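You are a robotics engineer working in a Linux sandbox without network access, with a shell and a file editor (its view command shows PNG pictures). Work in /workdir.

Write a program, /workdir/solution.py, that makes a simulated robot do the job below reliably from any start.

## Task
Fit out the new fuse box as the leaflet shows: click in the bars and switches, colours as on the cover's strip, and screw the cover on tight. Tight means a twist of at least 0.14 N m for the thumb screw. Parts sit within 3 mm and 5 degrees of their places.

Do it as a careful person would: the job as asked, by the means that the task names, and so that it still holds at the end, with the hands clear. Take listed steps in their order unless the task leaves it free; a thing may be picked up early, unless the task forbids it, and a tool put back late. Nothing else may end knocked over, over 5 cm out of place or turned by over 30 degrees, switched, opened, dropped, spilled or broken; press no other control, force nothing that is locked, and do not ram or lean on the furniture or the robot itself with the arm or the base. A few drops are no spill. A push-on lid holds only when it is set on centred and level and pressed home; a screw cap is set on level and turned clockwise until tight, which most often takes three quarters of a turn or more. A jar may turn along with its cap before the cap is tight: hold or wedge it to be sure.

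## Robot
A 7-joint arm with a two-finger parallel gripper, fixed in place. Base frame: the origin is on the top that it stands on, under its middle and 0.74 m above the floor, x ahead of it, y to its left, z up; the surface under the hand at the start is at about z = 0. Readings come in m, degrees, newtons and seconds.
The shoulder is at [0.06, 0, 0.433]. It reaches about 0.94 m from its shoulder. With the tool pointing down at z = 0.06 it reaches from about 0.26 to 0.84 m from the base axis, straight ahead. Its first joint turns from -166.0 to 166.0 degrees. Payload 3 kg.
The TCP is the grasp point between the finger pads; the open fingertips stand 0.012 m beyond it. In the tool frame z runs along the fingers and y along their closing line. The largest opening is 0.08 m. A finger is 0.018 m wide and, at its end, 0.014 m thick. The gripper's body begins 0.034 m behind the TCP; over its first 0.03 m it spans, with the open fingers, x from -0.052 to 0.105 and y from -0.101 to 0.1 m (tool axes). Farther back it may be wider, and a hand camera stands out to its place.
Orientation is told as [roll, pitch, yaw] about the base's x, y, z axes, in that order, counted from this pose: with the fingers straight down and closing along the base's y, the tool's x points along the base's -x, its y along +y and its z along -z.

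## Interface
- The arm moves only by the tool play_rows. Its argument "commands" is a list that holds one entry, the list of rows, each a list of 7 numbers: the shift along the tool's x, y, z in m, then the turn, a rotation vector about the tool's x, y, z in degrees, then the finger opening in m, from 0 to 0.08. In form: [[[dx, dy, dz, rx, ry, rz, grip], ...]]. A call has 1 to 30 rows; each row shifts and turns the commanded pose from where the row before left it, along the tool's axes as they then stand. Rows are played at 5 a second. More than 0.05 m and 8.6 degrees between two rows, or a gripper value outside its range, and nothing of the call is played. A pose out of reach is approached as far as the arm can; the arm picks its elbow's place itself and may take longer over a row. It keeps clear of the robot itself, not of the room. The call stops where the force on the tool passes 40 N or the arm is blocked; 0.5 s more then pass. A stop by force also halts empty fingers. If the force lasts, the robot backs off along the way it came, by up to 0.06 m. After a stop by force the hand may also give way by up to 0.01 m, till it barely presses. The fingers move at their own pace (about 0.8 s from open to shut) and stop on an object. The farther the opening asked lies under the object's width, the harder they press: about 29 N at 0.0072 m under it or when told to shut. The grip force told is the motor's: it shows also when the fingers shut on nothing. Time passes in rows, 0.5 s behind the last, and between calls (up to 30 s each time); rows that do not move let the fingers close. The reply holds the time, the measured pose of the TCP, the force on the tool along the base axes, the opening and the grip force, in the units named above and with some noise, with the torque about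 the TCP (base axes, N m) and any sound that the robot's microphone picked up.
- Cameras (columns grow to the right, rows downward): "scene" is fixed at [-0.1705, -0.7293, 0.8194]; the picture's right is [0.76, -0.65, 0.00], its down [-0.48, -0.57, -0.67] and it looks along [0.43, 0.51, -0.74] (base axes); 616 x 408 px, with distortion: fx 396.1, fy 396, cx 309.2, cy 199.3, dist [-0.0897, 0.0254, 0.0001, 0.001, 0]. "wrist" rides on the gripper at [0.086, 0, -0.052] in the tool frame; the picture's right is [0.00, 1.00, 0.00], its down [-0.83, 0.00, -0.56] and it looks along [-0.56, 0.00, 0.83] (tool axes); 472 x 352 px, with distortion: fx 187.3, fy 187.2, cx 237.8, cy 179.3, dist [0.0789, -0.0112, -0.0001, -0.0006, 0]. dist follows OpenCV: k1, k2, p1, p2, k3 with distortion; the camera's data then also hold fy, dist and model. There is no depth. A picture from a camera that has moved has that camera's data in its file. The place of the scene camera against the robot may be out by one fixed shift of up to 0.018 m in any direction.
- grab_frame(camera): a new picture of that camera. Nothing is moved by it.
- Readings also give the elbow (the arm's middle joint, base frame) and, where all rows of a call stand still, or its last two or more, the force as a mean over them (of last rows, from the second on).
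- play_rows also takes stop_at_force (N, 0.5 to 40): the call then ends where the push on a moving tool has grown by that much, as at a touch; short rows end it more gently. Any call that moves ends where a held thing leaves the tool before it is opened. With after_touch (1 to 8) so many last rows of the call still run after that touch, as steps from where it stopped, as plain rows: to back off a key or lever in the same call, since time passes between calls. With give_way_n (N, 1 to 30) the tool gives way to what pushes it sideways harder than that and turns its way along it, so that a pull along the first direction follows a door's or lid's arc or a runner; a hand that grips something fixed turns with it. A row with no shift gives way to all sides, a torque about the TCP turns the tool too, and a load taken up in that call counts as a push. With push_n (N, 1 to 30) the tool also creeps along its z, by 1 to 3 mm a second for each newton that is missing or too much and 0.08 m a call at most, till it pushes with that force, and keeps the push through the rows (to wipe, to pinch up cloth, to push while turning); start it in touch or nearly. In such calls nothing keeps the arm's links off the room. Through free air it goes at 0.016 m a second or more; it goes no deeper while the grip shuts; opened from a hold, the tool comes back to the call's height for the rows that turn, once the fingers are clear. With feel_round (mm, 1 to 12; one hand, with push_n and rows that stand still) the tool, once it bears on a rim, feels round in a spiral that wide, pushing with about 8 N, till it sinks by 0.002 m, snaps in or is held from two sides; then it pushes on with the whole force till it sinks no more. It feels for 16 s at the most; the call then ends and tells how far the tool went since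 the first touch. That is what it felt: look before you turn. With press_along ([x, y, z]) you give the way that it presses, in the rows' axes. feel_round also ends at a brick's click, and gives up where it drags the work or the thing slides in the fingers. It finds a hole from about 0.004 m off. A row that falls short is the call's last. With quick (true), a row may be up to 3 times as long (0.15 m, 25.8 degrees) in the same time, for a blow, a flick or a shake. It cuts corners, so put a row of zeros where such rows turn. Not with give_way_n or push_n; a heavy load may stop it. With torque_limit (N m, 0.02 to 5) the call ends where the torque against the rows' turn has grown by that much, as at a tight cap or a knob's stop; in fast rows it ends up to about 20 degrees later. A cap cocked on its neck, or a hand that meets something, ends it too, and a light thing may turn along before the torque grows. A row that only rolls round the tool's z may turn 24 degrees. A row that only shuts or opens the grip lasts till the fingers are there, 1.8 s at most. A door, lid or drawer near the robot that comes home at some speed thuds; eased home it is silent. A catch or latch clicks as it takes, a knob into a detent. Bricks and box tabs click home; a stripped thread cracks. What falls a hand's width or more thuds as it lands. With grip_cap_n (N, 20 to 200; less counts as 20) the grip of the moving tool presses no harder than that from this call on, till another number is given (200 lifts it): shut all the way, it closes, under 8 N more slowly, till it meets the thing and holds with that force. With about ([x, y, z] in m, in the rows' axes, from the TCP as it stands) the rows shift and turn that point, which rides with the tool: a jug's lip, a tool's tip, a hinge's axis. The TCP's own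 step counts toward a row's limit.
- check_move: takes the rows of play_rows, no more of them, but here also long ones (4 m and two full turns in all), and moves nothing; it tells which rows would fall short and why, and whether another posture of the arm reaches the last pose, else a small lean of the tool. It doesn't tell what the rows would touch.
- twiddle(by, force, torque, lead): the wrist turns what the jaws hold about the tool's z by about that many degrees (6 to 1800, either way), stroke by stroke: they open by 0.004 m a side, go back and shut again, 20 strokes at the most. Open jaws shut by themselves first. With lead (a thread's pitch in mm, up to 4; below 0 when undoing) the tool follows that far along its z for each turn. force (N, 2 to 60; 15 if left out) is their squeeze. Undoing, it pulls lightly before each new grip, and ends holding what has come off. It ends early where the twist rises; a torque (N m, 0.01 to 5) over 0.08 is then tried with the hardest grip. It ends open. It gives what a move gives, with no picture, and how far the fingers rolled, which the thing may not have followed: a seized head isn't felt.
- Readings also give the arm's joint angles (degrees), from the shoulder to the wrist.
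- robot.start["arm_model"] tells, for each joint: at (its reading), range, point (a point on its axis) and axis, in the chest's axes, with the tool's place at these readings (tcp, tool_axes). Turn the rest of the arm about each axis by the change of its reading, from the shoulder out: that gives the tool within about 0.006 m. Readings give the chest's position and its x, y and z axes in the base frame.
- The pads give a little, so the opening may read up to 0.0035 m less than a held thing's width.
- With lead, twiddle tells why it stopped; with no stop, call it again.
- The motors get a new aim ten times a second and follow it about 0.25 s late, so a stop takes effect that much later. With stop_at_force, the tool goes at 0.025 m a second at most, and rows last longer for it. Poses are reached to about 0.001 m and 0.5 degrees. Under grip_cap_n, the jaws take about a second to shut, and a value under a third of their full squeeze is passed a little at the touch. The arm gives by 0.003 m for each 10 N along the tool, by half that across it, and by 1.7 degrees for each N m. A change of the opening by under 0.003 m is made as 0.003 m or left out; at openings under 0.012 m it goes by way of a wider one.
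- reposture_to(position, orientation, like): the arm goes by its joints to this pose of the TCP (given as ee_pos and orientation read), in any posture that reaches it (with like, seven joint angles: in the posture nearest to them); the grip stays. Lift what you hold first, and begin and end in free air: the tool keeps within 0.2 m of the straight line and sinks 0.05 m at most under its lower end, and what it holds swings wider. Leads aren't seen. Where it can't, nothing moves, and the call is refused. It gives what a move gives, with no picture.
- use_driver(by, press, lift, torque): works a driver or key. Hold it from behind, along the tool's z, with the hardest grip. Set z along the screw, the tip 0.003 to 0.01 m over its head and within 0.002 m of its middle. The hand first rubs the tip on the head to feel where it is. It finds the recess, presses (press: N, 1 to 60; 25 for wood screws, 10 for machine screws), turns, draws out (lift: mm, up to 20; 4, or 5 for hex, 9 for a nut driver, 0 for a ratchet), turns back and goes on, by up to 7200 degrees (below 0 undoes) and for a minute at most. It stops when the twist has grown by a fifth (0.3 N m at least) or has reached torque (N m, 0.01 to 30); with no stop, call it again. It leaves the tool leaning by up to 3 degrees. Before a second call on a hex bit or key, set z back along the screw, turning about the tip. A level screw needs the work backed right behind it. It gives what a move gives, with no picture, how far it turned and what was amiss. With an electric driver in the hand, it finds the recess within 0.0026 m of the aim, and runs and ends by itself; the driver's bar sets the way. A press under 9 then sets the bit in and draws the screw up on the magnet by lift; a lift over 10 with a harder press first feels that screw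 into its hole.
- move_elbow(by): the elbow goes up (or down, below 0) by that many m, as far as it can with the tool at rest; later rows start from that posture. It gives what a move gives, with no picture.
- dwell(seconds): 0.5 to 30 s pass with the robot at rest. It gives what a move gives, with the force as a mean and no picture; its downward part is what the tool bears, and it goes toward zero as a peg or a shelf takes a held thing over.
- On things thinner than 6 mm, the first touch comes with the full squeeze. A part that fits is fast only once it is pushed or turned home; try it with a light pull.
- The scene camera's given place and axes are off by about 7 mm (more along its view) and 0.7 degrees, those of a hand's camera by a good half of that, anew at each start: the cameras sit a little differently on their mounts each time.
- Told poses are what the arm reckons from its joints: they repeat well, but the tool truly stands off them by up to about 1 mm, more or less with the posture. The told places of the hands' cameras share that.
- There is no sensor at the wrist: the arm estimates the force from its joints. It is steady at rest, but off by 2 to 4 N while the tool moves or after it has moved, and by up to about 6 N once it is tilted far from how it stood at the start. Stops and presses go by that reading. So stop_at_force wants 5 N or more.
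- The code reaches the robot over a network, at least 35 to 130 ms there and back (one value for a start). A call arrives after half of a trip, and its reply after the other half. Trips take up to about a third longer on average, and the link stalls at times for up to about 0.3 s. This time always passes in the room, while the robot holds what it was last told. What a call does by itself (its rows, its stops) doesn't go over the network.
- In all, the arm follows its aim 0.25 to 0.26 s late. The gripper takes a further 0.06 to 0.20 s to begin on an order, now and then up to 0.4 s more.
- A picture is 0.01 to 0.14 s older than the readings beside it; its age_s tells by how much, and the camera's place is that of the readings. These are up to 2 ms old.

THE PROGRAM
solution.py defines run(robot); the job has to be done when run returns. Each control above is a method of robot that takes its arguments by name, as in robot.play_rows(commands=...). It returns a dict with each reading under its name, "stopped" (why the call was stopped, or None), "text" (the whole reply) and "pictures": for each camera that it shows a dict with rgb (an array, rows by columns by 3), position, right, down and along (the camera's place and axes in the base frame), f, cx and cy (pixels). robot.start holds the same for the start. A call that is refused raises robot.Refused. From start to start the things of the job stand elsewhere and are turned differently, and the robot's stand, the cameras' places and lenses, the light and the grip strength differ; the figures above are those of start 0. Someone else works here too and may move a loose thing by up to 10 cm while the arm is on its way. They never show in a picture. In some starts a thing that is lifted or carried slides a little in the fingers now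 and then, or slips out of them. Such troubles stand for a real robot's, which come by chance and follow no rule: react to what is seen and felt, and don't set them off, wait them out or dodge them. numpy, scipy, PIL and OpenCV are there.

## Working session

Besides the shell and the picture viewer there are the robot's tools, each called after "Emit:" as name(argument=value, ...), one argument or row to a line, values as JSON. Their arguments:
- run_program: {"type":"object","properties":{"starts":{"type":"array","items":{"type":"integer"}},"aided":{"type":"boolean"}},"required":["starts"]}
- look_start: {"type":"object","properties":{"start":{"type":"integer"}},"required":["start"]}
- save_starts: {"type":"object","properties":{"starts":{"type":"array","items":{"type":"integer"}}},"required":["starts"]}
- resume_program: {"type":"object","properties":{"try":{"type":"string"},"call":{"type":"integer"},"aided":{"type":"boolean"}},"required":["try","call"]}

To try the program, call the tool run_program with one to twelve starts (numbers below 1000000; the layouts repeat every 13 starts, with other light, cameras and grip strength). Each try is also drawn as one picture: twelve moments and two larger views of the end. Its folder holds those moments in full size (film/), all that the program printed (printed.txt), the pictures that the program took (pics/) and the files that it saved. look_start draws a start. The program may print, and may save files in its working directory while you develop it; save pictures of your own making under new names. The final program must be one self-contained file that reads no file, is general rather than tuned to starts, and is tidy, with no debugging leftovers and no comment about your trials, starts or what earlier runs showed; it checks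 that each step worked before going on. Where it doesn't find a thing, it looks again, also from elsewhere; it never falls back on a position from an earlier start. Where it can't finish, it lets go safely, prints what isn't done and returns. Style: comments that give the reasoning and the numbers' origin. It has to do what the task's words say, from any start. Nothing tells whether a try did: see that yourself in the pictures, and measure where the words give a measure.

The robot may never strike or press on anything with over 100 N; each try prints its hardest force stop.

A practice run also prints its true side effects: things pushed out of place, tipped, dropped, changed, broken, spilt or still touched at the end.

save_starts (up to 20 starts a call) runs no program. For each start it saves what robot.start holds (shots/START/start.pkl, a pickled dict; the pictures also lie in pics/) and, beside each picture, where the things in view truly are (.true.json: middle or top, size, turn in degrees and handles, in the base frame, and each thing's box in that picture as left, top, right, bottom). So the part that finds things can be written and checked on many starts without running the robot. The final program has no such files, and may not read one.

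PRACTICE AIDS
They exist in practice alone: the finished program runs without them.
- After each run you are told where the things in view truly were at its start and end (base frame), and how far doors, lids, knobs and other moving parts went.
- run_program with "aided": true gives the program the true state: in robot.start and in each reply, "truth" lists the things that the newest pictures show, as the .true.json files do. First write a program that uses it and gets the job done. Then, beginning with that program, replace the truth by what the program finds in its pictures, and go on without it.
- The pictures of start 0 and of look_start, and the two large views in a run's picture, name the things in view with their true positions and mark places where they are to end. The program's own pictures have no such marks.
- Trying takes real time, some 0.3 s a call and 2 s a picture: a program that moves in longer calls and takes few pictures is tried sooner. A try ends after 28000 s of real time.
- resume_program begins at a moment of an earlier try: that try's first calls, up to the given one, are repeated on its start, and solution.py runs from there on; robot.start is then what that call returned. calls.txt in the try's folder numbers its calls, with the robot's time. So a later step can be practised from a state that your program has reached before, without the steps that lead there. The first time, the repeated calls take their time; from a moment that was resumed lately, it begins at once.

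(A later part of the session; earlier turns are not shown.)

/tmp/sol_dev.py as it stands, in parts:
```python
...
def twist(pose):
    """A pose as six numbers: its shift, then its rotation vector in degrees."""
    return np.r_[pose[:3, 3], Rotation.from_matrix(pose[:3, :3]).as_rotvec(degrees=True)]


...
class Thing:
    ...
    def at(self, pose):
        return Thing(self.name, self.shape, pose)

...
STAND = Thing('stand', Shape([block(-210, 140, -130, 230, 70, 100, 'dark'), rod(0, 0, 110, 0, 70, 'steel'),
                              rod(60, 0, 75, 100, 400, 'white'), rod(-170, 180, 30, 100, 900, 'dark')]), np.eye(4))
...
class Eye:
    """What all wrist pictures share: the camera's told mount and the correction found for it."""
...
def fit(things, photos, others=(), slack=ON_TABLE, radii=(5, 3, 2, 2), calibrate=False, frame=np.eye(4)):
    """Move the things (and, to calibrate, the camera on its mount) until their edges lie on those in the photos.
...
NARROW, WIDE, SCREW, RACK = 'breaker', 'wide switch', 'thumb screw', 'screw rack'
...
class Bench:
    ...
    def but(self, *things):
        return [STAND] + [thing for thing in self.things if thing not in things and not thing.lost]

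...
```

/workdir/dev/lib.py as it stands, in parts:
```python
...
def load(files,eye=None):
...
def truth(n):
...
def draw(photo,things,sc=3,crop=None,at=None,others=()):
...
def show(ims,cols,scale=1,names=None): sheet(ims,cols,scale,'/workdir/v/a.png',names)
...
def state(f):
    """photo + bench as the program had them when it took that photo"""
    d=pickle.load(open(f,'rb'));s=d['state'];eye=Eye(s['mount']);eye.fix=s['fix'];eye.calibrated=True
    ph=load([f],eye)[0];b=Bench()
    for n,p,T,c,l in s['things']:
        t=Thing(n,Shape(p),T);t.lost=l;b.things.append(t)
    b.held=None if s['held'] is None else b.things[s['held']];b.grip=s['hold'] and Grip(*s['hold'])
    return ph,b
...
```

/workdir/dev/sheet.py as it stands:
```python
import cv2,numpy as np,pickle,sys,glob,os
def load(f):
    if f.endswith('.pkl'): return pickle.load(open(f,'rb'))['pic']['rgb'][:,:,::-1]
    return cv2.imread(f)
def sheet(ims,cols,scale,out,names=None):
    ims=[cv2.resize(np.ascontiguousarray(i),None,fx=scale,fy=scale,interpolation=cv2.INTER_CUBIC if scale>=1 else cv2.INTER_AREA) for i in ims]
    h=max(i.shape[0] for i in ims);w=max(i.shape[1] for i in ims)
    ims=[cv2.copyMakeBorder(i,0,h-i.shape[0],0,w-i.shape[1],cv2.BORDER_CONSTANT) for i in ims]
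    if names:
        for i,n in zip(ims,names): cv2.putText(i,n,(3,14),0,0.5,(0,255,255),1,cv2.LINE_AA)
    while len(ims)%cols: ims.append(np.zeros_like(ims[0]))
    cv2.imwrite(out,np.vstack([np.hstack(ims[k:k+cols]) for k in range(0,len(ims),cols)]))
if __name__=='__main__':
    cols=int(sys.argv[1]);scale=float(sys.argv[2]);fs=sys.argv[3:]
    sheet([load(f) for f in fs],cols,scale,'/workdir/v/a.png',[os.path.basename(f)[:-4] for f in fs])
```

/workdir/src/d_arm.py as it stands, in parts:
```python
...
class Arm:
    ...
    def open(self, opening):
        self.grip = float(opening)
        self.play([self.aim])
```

```bash
cd /workdir && dev/lq 021_start15 170 | sed -n '5,200p' | grep -v '=== step' | head -70
```

```text
 32 read_cover
 38 ['green', 'orange', 'blue', 'yellow', 'black', 'blue', 'blue', 'black', 'purple', 'red']
 39 place_box
 39 merit 25 box@[536 214.8 0 0.1 0 -139.5]
 40 fit_bar neutral bar
 40 set_aside neutral bar@[871.3 228 0 0 0 -133.9] [529.4 130.2 17.5 0.1 0 -139.5] []
 40 set_aside earth bar@[777.1 226.4 0 0 0 -130.4] [620.6 208.2 17.6 0.1 0 -139.5] [fingers@[845.5 203.2 16.9 -163.4 -37.8 -43.8],palm@[845.5 203.2 16.9 -163.4 -37.8 -43.
 46 grip [0.4 -0.2 37.7 0 0 90.1] w 72.8 q [24.3, 73.7, -10.8, 59.8, 14.1, 47.7, 51.3]
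 46 put_down earth bar@[597.1 46.4 0 0 0 -109.5]
 53 set_aside neutral bar@[868.9 227.5 0 0 0 -133.9] [529.4 130.2 17.5 0.1 0 -139.5] []
 59 grip [34.7 -0.5 19 38.9 -0.3 175.7] w 11.2 q [11.2, 81.4, 5.2, 56.3, 3.6, 18.0, -18.5]
 59 put_down neutral bar@[748.9 167.5 0 0 0 -109.5]
 67 fit_bar neutral bar
 74 grip [-0.6 0.1 22.2 0 -0.5 -179.9] w 11.2 q [13.7, 66.9, 0.2, 75.1, 0.1, 38.3, -56.3]
 88 clicked [59.6 59.3 17.4 -0.1 0.1 -0.8]
 91 fit_bar earth bar
 97 grip [0.6 0.5 22.1 0.2 0.2 179.9] w 11.2 q [3.4, 47.3, 1.0, 120.3, -2.8, 12.4, -63.6]
 112 clicked [-60.9 59.6 16.9 -0.1 1.9 0.6]
 113 > {} [618.8 206 40.4] F [-0.6, -2.1, 0.5] w 12.2 STOP the force on the tool passed its limit at 40 N (the readings are from after the stop); the c 
 115 fit_bar busbar
 121 grip [-0.2 0 28.2 0.5 0 179.8] w 1.0 q [7.1, 52.9, 2.6, 104.7, -4.8, 22.4, -55.7]
 131 clicked [-16.6 -34.2 18.9 -0.4 -0.8 0.5]
 140 grip [-2.5 -0.7 57.3 0.2 -0.3 179.8] w 44.7 q [15.4, 32.1, -1.0, 161.9, -1.7, -14.2, -27.0]
 148 > {'saf': 9} [467.8 157 107.3] F [0.1, 0.3, -1.8] w 44.7 STOP touch
 152 NO CLICK [86.3 -0.2 41.4 -0.1 0.8 -0.2]
 153 SHORT [468.4 157.8 110.4 61.4 -167.6 1 ] [465.6 155.9 108 61.3 -166.7 1.3] [20.3, 25.4, 0.2, 145.0, -4.7, 12.0, -15.3] clock: 308.5 ee_pos: [0.4656, 0.1559, 0.108] o
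 154 > {'saf': 9} [467 156.2 106.1] F [-0.1, -0.8, -2.6] w 44.7 STOP touch
 158 NO CLICK [90.5 0.9 47.4 0.1 -0.2 0 ]
 160 > {'saf': 9} [466.1 156.4 105.7] F [-0.3, -2.9, -2.6] w 44.7 STOP touch
 164 NO CLICK [91.3 -0.7 47.4 -0.1 -0.3 0.1]
 164 TROUBLE the red switch does not click in
 165 put_down wide switch@[373.3 94.6 0.2 -0.3 0.2 -139.8]
 170 > {'saf': 9} [374.7 95.9 57.3] F [-0.9, -0.7, -3.7] w 44.7 STOP touch
 178 grip [-2.3 -0.2 57.2 0.1 0 179.9] w 44.7 q [15.9, 31.9, 1.8, 159.7, 4.0, -11.4, -27.3]
 189 > {'push_n': 27} [468.4 157.3 88.6] F [1.2, 0.7, -1.7] w 44.7 STOP the force on the tool passed its limit at 42 N (the readings are from after the stop); the c HEARD
 190 clicked [88.8 0.2 30.6 -0.1 0 0.3]
 199 grip [-2 0.2 57.8 0 0 179.8] w 44.7 q [-0.5, 32.7, -1.4, 152.3, -8.7, -5.1, -49.8]
 210 > {'push_n': 27} [495.8 180.5 88.9] F [-0.3, 3.5, -1.8] w 44.7 STOP the force on the tool passed its limit at 40 N (the readings are from after the stop); the c HEAR
 211 clicked [52.7 0.1 30.8 0 0.3 0.2]
 220 grip [-2.9 0.2 58 -0.2 0 -179.9] w 44.7 q [-14.8, 38.4, 0.4, 131.8, -1.3, 9.7, -31.9]
 231 > {'push_n': 27} [517.4 198.5 89.1] F [0.8, 2.1, 0.6] w 44.7 STOP the force on the tool passed its limit at 43 N (the readings are from after the stop); the c HEARD 
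 232 clicked [24.7 0.2 31 -0.1 0.3 0.2]
 241 grip [-2.7 -0.3 57.7 -0.2 0.3 179.8] w 44.7 q [-43.0, 33.7, -0.8, 147.1, -27.8, -0.7, -85.9]
 246 > {'saf': 9} [528.8 209.4 150.8] F [-2.0, -0.3, 0.1] w 44.7 STOP touch
 258 > {'push_n': 27} [530.1 209.3 88.5] F [0.1, 0.8, 1.6] w 44.7 STOP the force on the tool passed its limit at 50 N (the readings are from after the stop); the c HEARD 
 259 clicked [6.6 0.1 30.3 0.1 0.3 0.3]
 262 set_aside breaker@[238.4 93.3 0 0 0 -117.8] [540.7 218.3 30.7 0 0.1 -139.8] []
 268 grip [0.3 24.2 28.5 -11.6 -11.9 -89.6] w 17.7 q [-15.6, 45.9, 34.6, 161.1, 58.3, -17.1, -195.1]
 268 put_down breaker@[298.4 153.3 0 0 0 -139.8]
 274 > {'saf': 9} [312.8 136.8 30.3] F [-1.5, -1.2, 0.3] w 17.7 STOP touch
 283 grip [-3 0.3 56.9 -0.2 0.2 180 ] w 44.7 q [11.1, 33.9, 4.7, 147.7, -119.0, 2.9, 94.0]
 284 CHECK would fall short: row 7, 8, 9, 10, 11, 12, 13 (row 7: joint 6, 7 at its end (1 is at the shoulder); short by 0.042 m and 0.0 degrees; another posture of the ar
 284 TROUBLE the breaker does not get to its place
 285 put_down breaker@[298.6 150.9 0 0.1 0 -139.9]
 294 CHECK would fall short: row 8 (row 8: joint 4 at its end (1 is at the shoulder); short by 0.006 m and 0.0 degrees; another posture of the arm reaches the last pose)
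 295 CHECK would fall short: row 8 (row 8: joint 4 at its end (1 is at the shoulder); short by 0.006 m and 0.0 degrees; another posture of the arm reaches the last pose)
 296 CHECK would fall short: row 28 (row 28: the arm would meet the robot's body; short by 0.015 m and 0.0 degrees; another posture of the arm reaches the last pose)
 297 CHECK would fall short: row 28 (row 28: the arm would meet the robot's body; short by 0.015 m and 0.0 degrees; another posture of the arm reaches the last pose)
 297 set_aside breaker@[298.6 150.9 0 0.1 0 -139.9] [542.1 219.5 30.7 0 0.1 -139.8] []
 303 grip [-0.1 0.1 38.2 -0.1 0.2 89.7] w 17.7 q [40.6, 38.6, -12.0, 163.2, -20.5, -22.6, 99.6]
 303 put_down breaker@[298.5 150.9 0 0 0 -139.8]
 308 > {'saf': 9} [297.6 152.1 39.2] F [-1.1, 0.0, 1.6] w 17.7 STOP touch
 312 CHECK would fall short: row 18 (row 18: joint 4 at its end (1 is at the shoulder); short by 0.006 m and 0.0 degrees; another posture of the arm reaches the last pose
 313 CHECK would fall short: row 18 (row 18: joint 4 at its end (1 is at the shoulder); short by 0.006 m and 0.0 degrees; another posture of the arm reaches the last pose
 314 CHECK would fall short: row 20 (row 20: the arm would meet the robot's body; short by 0.014 m and 0.0 degrees; another posture of the arm reaches the last pose)
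 315 CHECK would fall short: row 20 (row 20: the arm would meet the robot's body; short by 0.014 m and 0.0 degrees; another posture of the arm reaches the last pose)
 315 set_aside breaker@[298.5 150.9 0 0 0 -139.8] [542.4 218.9 30.7 0 0.1 -139.9] []
 321 grip [0 -0.2 38.5 0.2 0.4 90.1] w 17.7 q [36.1, 38.0, -5.3, 163.8, -8.9, -22.3, 90.4]
 321 put_down breaker@[298.5 150.9 0 0 0 -139.9]
 326 > {'saf': 9} [298.3 151 39.5] F [-1.7, 0.8, -0.3] w 17.7 STOP touch
```

```bash
cd /workdir && dev/lg 021_start15 150 | awk '$1>=133 && $1<=260' | grep -v 'refresh [bw][ri]\|push_n' | head -75
```

```text
 133 === step 6 clock 278.8 cpu 113
 134 fit_switch [red,2,90.00]
 134 grasp wide switch@[362.1 77.8 0 0 0 -136.6] 
 137 refresh box True [(0.79, 356)] moved [-0.2 0.1 0 0 0 0.5]
 139 > {'saf': 9} [362.7 79.5 57.2] F [0.4, -0.5, 1.9] w 60.6 
 140 grip [-2.5 -0.7 57.3 0.2 -0.3 179.8] w 44.7 q [15.4, 32.1, -1.0, 161.9, -1.7, -14.2, -27.0]
 140 bring [90 0 30.5 0 0 0 ] -2 23
 143 hold [(0.82, 191), (0.82, 191), (0.36, 188), (0.63, 180), (0.83, 193)] [-2.5 -0.2 57.9 -1.3 -0.4 179.8]
 143 refresh box True [(0.92, 329)] moved [0.7 -0.2 0 0 0 0.1]
 145 > {'saf': 9} [469.6 157.9 111.2] F [-0.6, 0.1, -1.3] w 44.7 
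 146 hold [(0.77, 150), (0.78, 156), (0.33, 152), (0.75, 148), (0.83, 150)] [-2.5 -0.2 57.9 2.7 0.2 -179.8]
 146 refresh box True [(0.86, 397)] moved [0.1 0.1 0 0 0 -0.1]
 148 > {'saf': 9} [467.8 157 107.3] F [0.1, 0.3, -1.8] w 44.7 STOP touch
 148 push_home [10,18,27]
 152 NO CLICK [86.3 -0.2 41.4 -0.1 0.8 -0.2]
 153 SHORT [468.4 157.8 110.4 61.4 -167.6 1 ] [465.6 155.9 108 61.3 -166.7 1.3] [20.3, 25.4, 0.2, 145.0, -4.7, 12.0, -15.3] clock: 308.5 ee_pos: [0.46
 154 > {'saf': 9} [467 156.2 106.1] F [-0.1, -0.8, -2.6] w 44.7 STOP touch
 154 push_home [10,18,27]
 158 NO CLICK [90.5 0.9 47.4 0.1 -0.2 0 ]
 160 > {'saf': 9} [466.1 156.4 105.7] F [-0.3, -2.9, -2.6] w 44.7 STOP touch
 160 push_home [10,18,27]
 164 NO CLICK [91.3 -0.7 47.4 -0.1 -0.3 0.1]
 164 TROUBLE the red switch does not click in
 165 put_down wide switch@[373.3 94.6 0.2 -0.3 0.2 -139.8]
 168 hold [(0.82, 229), (0.5, 232), (0.39, 228), (0.75, 229), (0.78, 232)] [-2.2 -0.3 57.3 -4.5 0.4 -179.5]
 170 > {'saf': 9} [374.7 95.9 57.3] F [-0.9, -0.7, -3.7] w 44.7 STOP touch
 172 fit_switch [red,2,90.00]
 172 grasp wide switch@[373.3 94.6 0.2 -0.3 0.2 -139.8] 
 175 refresh box True [(0.84, 374)] moved [-0.3 0.5 0 0 0 0 ]
 177 > {'saf': 9} [373.6 95.2 57.4] F [-1.0, -0.2, 0.0] w 60.8 
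 178 grip [-2.3 -0.2 57.2 0.1 0 179.9] w 44.7 q [15.9, 31.9, 1.8, 159.7, 4.0, -11.4, -27.3]
 178 bring [90 0 30.5 0 0 0 ] -2 23
 181 hold [(0.85, 188), (0.84, 190), (0.37, 192), (0.61, 172), (0.84, 188)] [-2.3 -0.1 57.8 1.7 -0.1 -179.7]
 181 refresh box True [(0.93, 325)] moved [0.8 -0.6 0 0 0 0.1]
 183 > {'saf': 9} [469.1 157.9 111.6] F [-1.6, -0.1, 0.1] w 44.7 
 184 hold [(0.83, 145), (0.8, 155), (0.34, 151), (0.77, 155), (0.82, 145)] [-2.2 -0.1 57.9 1.8 -0.4 -179.6]
 184 refresh box True [(0.84, 397)] moved [0 0 0 0 0 -0.]
 186 > {'saf': 9} [467.6 157.1 95.7] F [0.2, 1.1, -1.2] w 44.7 
 186 push_home [10,18,27]
 190 clicked [88.8 0.2 30.6 -0.1 0 0.3]
 192 === step 7 clock 368.7 cpu 117
 193 fit_switch [purple,2,54.00]
 193 grasp wide switch@[435 -1.6 0 0 0 -122.9] 
 196 refresh box True [(0.78, 279)] moved [-1.3 0.2 0 0 0 -0.1]
 198 > {'saf': 9} [436.7 0 57.8] F [0.1, -1.3, 1.5] w 60.8 
 199 grip [-2 0.2 57.8 0 0 179.8] w 44.7 q [-0.5, 32.7, -1.4, 152.3, -8.7, -5.1, -49.8]
 199 bring [54 0 30.5 0 0 0 ] -2 23
 202 hold [(0.88, 187), (0.9, 184), (0.37, 193), (0.85, 186), (0.91, 186)] [-2.1 -0.1 58 1.1 0.1 -180 ]
 202 refresh box True [(0.94, 561)] moved [1 -0.3 0 0 0 0.1]
 204 > {'saf': 9} [496.4 181.6 111.6] F [-0.2, -0.1, -1.6] w 44.7 
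 205 hold [(0.87, 136), (0.86, 141), (0.32, 141), (0.74, 137), (0.79, 135)] [-2.3 -0.2 58 -1.6 0 179.9]
 205 refresh box True [(0.85, 490)] moved [0.4 0.1 0 0 0 0 ]
 207 > {'saf': 9} [495.4 180.3 95.9] F [1.4, 4.5, -0.2] w 44.7 
 207 push_home [10,18,27]
 211 clicked [52.7 0.1 30.8 0 0.3 0.2]
 213 === step 8 clock 397.8 cpu 119
 214 fit_switch [black,1,27.00]
 214 grasp breaker@[537.6 -122.2 0 0 0 -161.3] 
 217 refresh box True [(0.8, 127)] moved [-1.2 -1.4 0 0 0 0 ]
 219 > {'saf': 9} [540.5 -121.4 58 ] F [-1.0, -0.4, 0.7] w 60.8 
 220 grip [-2.9 0.2 58 -0.2 0 -179.9] w 44.7 q [-14.8, 38.4, 0.4, 131.8, -1.3, 9.7, -31.9]
 220 bring [27 0 30.5 0 0 0 ] -2 23
 223 hold [(0.66, 119), (0.65, 117), (0.19, 132), (0.58, 114), (0.72, 119)] [-3.1 -0.2 57.9 3 0.4 -179.7]
 223 refresh box True [(0.84, 695)] moved [1.3 1.3 0 0 0 0.1]
 225 > {'saf': 9} [518 199.1 111.2] F [-1.3, -0.6, -1.5] w 44.7 
 226 hold [(0.71, 77), (0.5, 84), (0.15, 96), (0.62, 79), (0.64, 77)] [-3 -0.1 57.9 3.2 -0.1 -179.8]
 226 refresh box True [(0.76, 616)] moved [0.4 0 0 0 0 -0.1]
 228 > {'saf': 9} [517.5 198.4 96.8] F [5.1, 4.3, 2.5] w 44.7 
 228 push_home [10,18,27]
 232 clicked [24.7 0.2 31 -0.1 0.3 0.2]
 234 === step 9 clock 428.6 cpu 120
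 235 fit_switch [blue,1,9.00]
 235 grasp breaker@[374.7 -248.9 0 0 0 -109.9] 
 240 > {'saf': 9} [374.9 -246.4 57.9] F [-0.8, 0.3, 0.1] w 60.6 
 241 grip [-2.7 -0.3 57.7 -0.2 0.3 179.8] w 44.7 q [-43.0, 33.7, -0.8, 147.1, -27.8, -0.7, -85.9]
```

```bash
cd /workdir/dev && cat > t18.py <<'EOF'
from lib import *
run=sys.argv[1];n=int(run.split('start')[1]);last=int(sys.argv[2])
fs=sorted(glob.glob(f'/workdir/runs/{run}/p[0-9]*.pkl'))
S=pickle.load(open(f'/workdir/runs/{run}/s01.pkl','rb'));eye=Eye(S['mount']);eye.fix=S['fix'];print('run fix',twist(eye.fix))
ph=load([f for f in fs if int(f[-8:-4])<=last],eye)
sv=[p for p in ph if int(p.name[1:])<=S['call']]
T=truth(n)
for what in (('box',),('box','cover'),('box','cover',WIDE,NARROW,RACK)):
    th=[t.at(t.pose) for t in T if t.name in what];eye.fix=np.eye(4);oth=[t for t in T if t.name not in what]
    fit(th,sv,[STAND]+oth,radii=(8,5,3,2,2,2),calibrate=True);s,c=fit(th,sv,[STAND]+oth,radii=(3,2,2,2),calibrate=True)
    e=np.array([(a.pose-b.pose)[:2,3] for a,b in zip(th,[t for t in T if t.name in what])])
    print(what,len(sv),twist(eye.fix),s[0].round(2),e.mean(0),e.std(0))
eye.fix=S['fix']
p=[p for p in ph if p.name in sys.argv[3:]]
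ims=[]
for q in p:
    _,b=state(f'/workdir/runs/{run}/{q.name}.pkl');ims.append(draw(q,[b.held,b.box],2,others=b.but(b.held,b.box)))
if ims: show(ims,2)
EOF
OMP_NUM_THREADS=1 python t18.py 021_start15 230 p0223 p0226
```

```text
run fix [ 2.96  1.04  1.87  0.2  -0.07 -0.  ]
('box',) 13 [ 2.63  1.38  2.01  0.28 -0.01  0.05] 0.89 [-0.04  0.86] [0. 0.]
('box', 'cover') 13 [ 2.96  1.04  1.87  0.19 -0.07 -0.  ] 0.89 [0.09 1.22] [0.08 0.37]
('box', 'cover', 'wide switch', 'breaker', 'screw rack') 13 [ 3.4   1.82  1.49  0.31 -0.14  0.05] 0.88 [0.11 0.42] [0.33 0.44]
```

View /workdir/v/a.png

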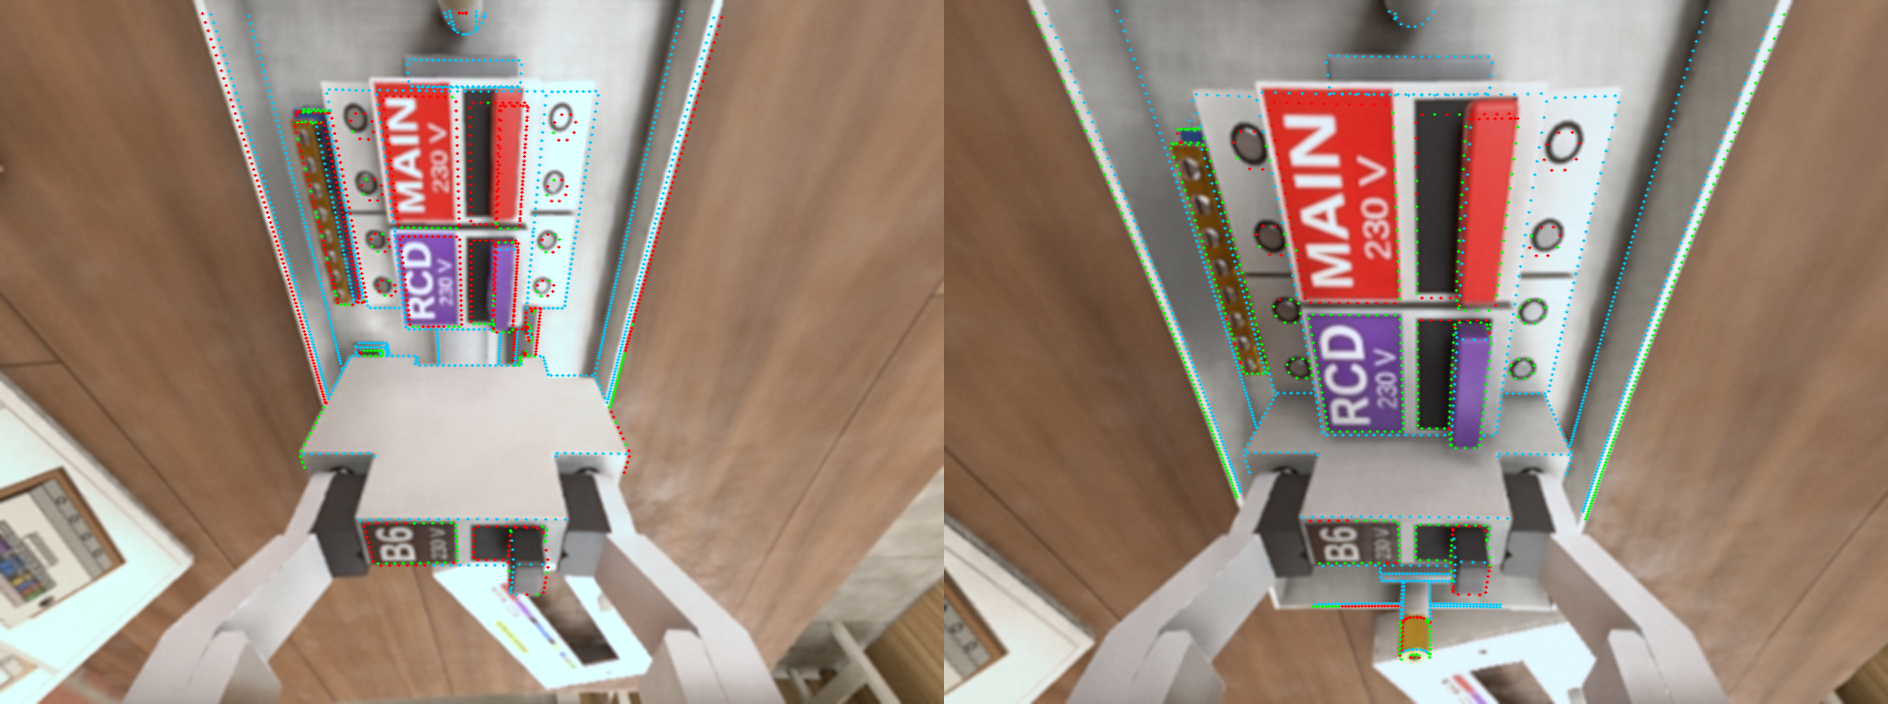

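```bash
cd /workdir; ls; wc -l src/*.py
```

```text
dev
pics
runs
shots
solution.py
src
start0
v
   72 src/a_geom.py
  238 src/b_shapes.py
  339 src/c_vision.py
  127 src/d_arm.py
  172 src/e_bench.py
  259 src/f_plan.py
  246 src/g_hands.py
  269 src/h_job.py
 1722 total
```

```bash
cd /workdir; cat src/a_geom.py src/b_shapes.py
```

```text
import collections
import functools
import itertools
import math

import cv2
import numpy as np
from scipy.optimize import linear_sum_assignment
from scipy.spatial.transform import Rotation


# ------------------------------------------------------------------ poses (4 x 4, mm)

def shift(x=0.0, y=0.0, z=0.0):
    pose = np.eye(4)
    pose[:3, 3] = x, y, z
    return pose


def turn(x=0.0, y=0.0, z=0.0):
    """The turn by a rotation vector in degrees."""
    pose = np.eye(4)
    pose[:3, :3] = cv2.Rodrigues(np.radians([x, y, z]).astype(float))[0]
    return pose


def upright(x, y, yaw, z=0.0):
    return shift(x, y, z) @ turn(z=yaw)


def inverse(pose):
    back = np.eye(4)
    back[:3, :3] = pose[:3, :3].T
    back[:3, 3] = -pose[:3, 3] @ pose[:3, :3]
    return back


def carry(pose, points):
    return np.asarray(points, float) @ pose[:3, :3].T + pose[:3, 3]


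def twist(pose):
    """A pose as six numbers: its shift, then its rotation vector in degrees."""
    return np.r_[pose[:3, 3], Rotation.from_matrix(pose[:3, :3]).as_rotvec(degrees=True)]


def untwist(six):
    return shift(*six[:3]) @ turn(*six[3:])


def apart(a, b):
    """Distance (mm) and angle (degrees) between two poses."""
    six = twist(inverse(a) @ b)
    return np.linalg.norm(six[:3]), np.linalg.norm(six[3:])


def blend(a, b, share):
    return a @ untwist(twist(inverse(a) @ b) * share)


def yaw_of(pose):
    return math.degrees(math.atan2(pose[1, 0], pose[0, 0]))


def wrap(angle, middle=0.0):
    return (angle - middle + 180) % 360 - 180 + middle


def unit(vectors):
    return vectors / np.maximum(np.linalg.norm(vectors, axis=-1, keepdims=True), 1e-9)


# ------------------------------------------------------------------ shapes

# Rough colours (red, green, blue as shares of white). They only say which way
# the colour changes across an edge.
TONES = dict(white=(1, 1, 1), dark=(.22, .21, .21), steel=(.85, .86, .88), grey=(.36, .35, .36),
             wood=(.85, .68, .47), board=(.55, .4, .24), brass=(.68, .52, .2), copper=(.5, .3, .2),
             table=(.54, .42, .33), paint=(.5, .42, .58), red=(.95, .35, .33), purple=(.62, .45, .8),
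             blue=(.33, .48, .78), green=(.33, .6, .33), yellow=(.98, .85, .35), orange=(.98, .65, .38),
             black=(.3, .3, .3))
EDGE_STEP = 2.0


def block(x0, x1, y0, y1, z0, z1, tone):
    x0, x1, y0, y1 = *sorted((x0, x1)), *sorted((y0, y1))
    return np.array([(x0, y0), (x1, y0), (x1, y1), (x0, y1)], float), z0, z1, tone


def rod(x, y, radius, z0, z1, tone, sides=12):
    angles = np.arange(sides) * 2 * math.pi / sides
    radius *= 2 / (1 + math.cos(math.pi / sides))
    return np.c_[x + radius * np.cos(angles), y + radius * np.sin(angles)], z0, z1, tone


def label(x0, x1, y0, y1, z, tone):
    return block(x0, x1, y0, y1, z - .1, z + .1, tone)


class Shape:
    """A union of upright convex prisms, kept as bounding planes and as points along the edges.

    The first prism's tone is the one that the shape is known by."""

    def __init__(self, prisms):
        self.prisms, self.tone = prisms, prisms[0][3]
        planes, self.first, self.corners, tones, edges = [], [], [], [], []
        for outline, z0, z1, tone in prisms:
            self.first.append(len(planes))
            self.corners.append(np.array([(*corner, z) for corner in outline for z in (z0, z1)]))
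            planes += [(0, 0, 1, z1), (0, 0, -1, -z0)]
            for a, b in zip(outline, np.roll(outline, -1, 0)):
                normal = unit(np.array([b[1] - a[1], a[0] - b[0]]))
                planes.append((*normal, 0, normal @ a))
                edges.append(((*a, z1), (*b, z1)))
                if z1 - z0 > 1:
                    edges += [((*a, z0), (*b, z0)), ((*a, z0), (*a, z1))]
            tones += [TONES[tone]] * (len(outline) + 2)
        planes = np.array(planes, np.float32)
        self.normals, self.offsets, self.tones = planes[:, :3], planes[:, 3], np.array(tones)
        self.owner = np.searchsorted(self.first, np.arange(len(planes)), 'right') - 1
        points, tangents, ranks = [], [], []
        for a, b in np.array(edges, float):
            count = max(1, round(np.linalg.norm(b - a) / EDGE_STEP))
            points.append(a + np.outer((np.arange(count) + .5) / count, b - a))
            tangents.append(np.tile(unit(b - a), (count, 1)))
            ranks.append(np.arange(count) - count // 2)
        self.points, self.tangents, self.ranks = map(np.concatenate, (points, tangents, ranks))
        self.low, self.high = self.points.min(0), self.points.max(0)
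        self.middle = (self.low + self.high) / 2
        self.radius = np.linalg.norm(self.high - self.middle)
        self.vertices = np.concatenate(self.corners)

    def joined(self, other, pose):
        """This shape with another standing upright in it."""
        return Shape(self.prisms + [(outline @ pose[:2, :2].T + pose[:2, 3], z0 + pose[2, 3], z1 + pose[2, 3], tone)
                                    for outline, z0, z1, tone in other.prisms])

    def near(self, points, margin):
        return ((points > self.low - margin) & (points < self.high + margin)).all(1)

    def distance(self, points):
        """How far each point lies outside (negative inside); a little short at corners."""
        heights = points.astype(np.float32) @ self.normals.T - self.offsets
        return np.maximum.reduceat(heights, self.first, 1).min(1)

    def trace(self, origin, rays):
        """Where rays from one point first meet the shape: distance (inf for none) and plane."""
        slope = rays.astype(np.float32) @ self.normals.T
        slope[abs(slope) < 1e-7] = 1e-7
        at = (self.offsets - self.normals @ origin.astype(np.float32)) / slope
        entries = np.where(slope < 0, at, -np.inf)
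        enter = np.maximum.reduceat(entries, self.first, 1)
        leave = np.minimum.reduceat(np.where(slope > 0, at, np.inf), self.first, 1)
        enter[(enter >= leave) | (enter <= 0)] = np.inf
        prism = enter.argmin(1)
        plane = np.where(self.owner == prism[:, None], entries, -np.inf).argmax(1)
        return enter.min(1), plane


class Thing:
    """A shape at a pose in the base frame."""

    def __init__(self, name, shape, pose):
        self.name, self.shape, self.pose = name, shape, pose
        self.colours, self.lost, self.fresh = [], False, False

    def at(self, pose):
        return Thing(self.name, self.shape, pose)

    @property
    def middle(self):
        return carry(self.pose, self.shape.middle)

    @property
    def bounds(self):
        vertices = carry(self.pose, self.shape.vertices)
        return vertices.min(0), vertices.max(0)


def gap(a, b, enough=30.0):
    """Clearance between two things, counted up to enough.

    Convex bodies overlap only if an edge of one enters the other."""
    (low_a, high_a), (low_b, high_b) = a.bounds, b.bounds
    if max((low_a - high_b).max(), (low_b - high_a).max()) > enough:
        return enough
    least = enough
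    for one, other in ((a, b), (b, a)):
        points = carry(inverse(other.pose) @ one.pose, one.shape.points)
        points = points[other.shape.near(points, enough)]
        if len(points):
            least = min(least, float(other.shape.distance(points).min()))
    return least


def overlap(a, b):
    """Whether two things would fill the same space, with the inner halves of their prisms."""
    return any(other.shape.distance(carry(inverse(other.pose) @ one.pose, np.concatenate(
        [np.r_[(corners + corners.mean(0)) / 2, [corners.mean(0)]] for corners in one.shape.corners]))).min() < -1.5
        for one, other in ((a, b), (b, a))) or gap(a, b, 1) < -3


def room(things, others, enough=30.0):
    return min((gap(thing, other, enough) for thing in things for other in others), default=enough)


def lowest(things):
    return min(thing.bounds[0][2] for thing in things)


# The kit's sizes in mm, measured in pictures of it. Every part has its origin under its middle.
# In the box and the cover x runs along the rail and +y is the side of the earth and neutral bars.
MODULE = 18
FLOOR, CLIP_TOP, RIM, POST_TOP, POST_X = 17.5, 22.5, 45.0, 76.0, 133.0
ON_RAIL = 30.5
BAR_SEATS = {'neutral bar': (60, 60, 40, 'blue'), 'earth bar': (-60, 60, 40, 'green'),
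             'busbar': (-18, -34, 81, 'orange')}


def box_shape():
    parts = [block(-147.3, 147.3, -82.3, 82.3, 13, FLOOR, 'white'), block(-167.1, 167.1, -99.5, 99.5, 0, 13, 'board'),
             block(-108.7, 108.7, -17.6, 17.6, 34.4, 35.2, 'steel'), block(-108.7, 108.7, -12, 12, FLOOR, 34.4, 'steel')]
    for side in (-1, 1):
        parts += [block(-150, 150, side * 82.3, side * 84.9, 13, RIM, 'white'),
                  block(side * 147.3, side * 150, -82.3, 82.3, 13, RIM, 'white'),
                  block(side * 108.7, side * 115.6, -19.7, 19.7, 29, 48.8, 'steel'),
                  rod(side * POST_X, 0, 8, FLOOR, 62, 'white'), rod(side * POST_X, 0, 7.8, 62, POST_TOP, 'brass'),
                  rod(side * POST_X, 0, 2.5, POST_TOP - .1, POST_TOP + .1, 'dark', 8)]
    for x, y, half, tone in BAR_SEATS.values():
        length, width = (25, 5) if half < 50 else (30, 4.5)
        parts.append(label(x - length, x + length, y - width, y + width, FLOOR, tone))
        for end in (-1, 1):
            inner, outer = x + end * (half + .6), x + end * (half + 3.2)
            parts.append(block(inner, outer, y - 9.2, y + 9.2, FLOOR, CLIP_TOP, 'white'))
            parts += [block(inner - end * 7, inner, y + side * 6.6, y + side * 9.2, FLOOR, CLIP_TOP, 'white') for side in (-1, 1)]
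    return Shape(parts)


def breaker_shape(modules, tone='paint'):
    half = modules * MODULE / 2 - .15
    parts = [block(-half, half, -26, 41, 5.7, 44, 'white'), block(-half, half, -41, -26, 11.3, 44, 'white'),
             block(-half, half, -26, -18, 0, 5.7, 'white'), block(-half, half, 18, 41, 0, 5.7, 'white'),
             block(-half, half, -22.5, 22.5, 44, 62, 'white'),
             label(1.2 - half, half - 1.2, 1.5, 20.9, 62, tone), label(2.4 - half, half - 2.4, -17.9, -2.2, 62, 'dark'),
             block(3 - half, half - 3, -17, -10.2, 62, 69.5, tone)]
    for x in (np.arange(modules) - (modules - 1) / 2) * MODULE:
        parts += [rod(x, y, 3.7, 43.9, 44.1, 'grey', 8) for y in (-32, 32)]
    return Shape(parts)


def bar_shape(tone):
    return Shape([block(-40, 40, -6, 6, 0, 20, tone), block(-37, 37, -4, 4, 20, 29, 'brass')])


def busbar_shape():
    pins = [block(k * MODULE - 2, k * MODULE + 2, -.6, .6, 11, 23, 'copper') for k in range(-4, 5)]
    return Shape([block(-81, 81, -6, 6, 0, 11, 'grey')] + pins)


COVER_TOP, HANDLE_Y, STRIP_Y = 33.3, -46.0, 33.2


def cover_shape():
    under = COVER_TOP - 2
    parts = [block(-50, 50, HANDLE_Y - 5, HANDLE_Y + 5, COVER_TOP, 49, 'white'),
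             label(-107.3, 107.3, STRIP_Y - 3.9, STRIP_Y + 3.9, COVER_TOP, 'paint'),
             label(-45, 45, 62.5, 73.7, COVER_TOP, 'yellow')]
    for side in (-1, 1):
        parts += [block(-150, 150, side * 23.4, side * 85, under, COVER_TOP, 'white'),
                  block(side * 109, side * 150, -23.4, 23.4, under, COVER_TOP, 'white'),
                  block(-150, 150, side * 82.5, side * 85, 0, under, 'white'),
                  block(side * 147.5, side * 150, -82.5, 82.5, 0, under, 'white'),
                  rod(side * POST_X, 0, 3.3, COVER_TOP - .1, COVER_TOP + .1, 'dark', 8)]
    return Shape(parts)


def rack_shape():
    return Shape([block(-45, 45, -22, 22, 0, 22, 'wood')])


def leaflet_shape():
    return Shape([block(-210, 210, 3, 305, -3, 0, 'white')])


def screw_shape():
    return Shape([rod(0, 0, 10.7, 19, 29, 'dark', 16), rod(0, 0, 2.5, 0, 19, 'steel', 8)])


@functools.cache
def finger_shape(opening, extra=0.0):
    """Both fingers in the tool frame: pads 18 x 14 up to 12 beyond the TCP, thicker behind them, then their slide."""
    parts = [block(-32, 32, -101, 101, -45, -34, 'dark')]
    for side in (-1, 1):
        for z0, z1, thick in ((-8, 12 + extra, 14), (-15, -8, 20), (-34, -15, 27)):
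            parts.append(block(-9 - extra, 9 + extra, side * (opening / 2 - extra), side * (opening / 2 + thick + extra),
                               z0, z1, 'dark'))
    return Shape(parts)


# The hand's body within the bounds that the robot's description gives, its camera, and the wrist.
PALM = Shape([block(-32, 32, -101, 101, -110, -34, 'white'), block(-52, 105, -28, 28, -110, -34, 'dark'),
              rod(0, 0, 65, -330, -110, 'white', 8)])


# The plate that the arm stands on overhangs the table; behind it stands a mast.
STAND = Thing('stand', Shape([block(-210, 140, -130, 230, 70, 100, 'dark'), rod(0, 0, 110, 0, 70, 'steel'),
                              rod(60, 0, 75, 100, 400, 'white'), rod(-170, 180, 30, 100, 900, 'dark')]), np.eye(4))
```

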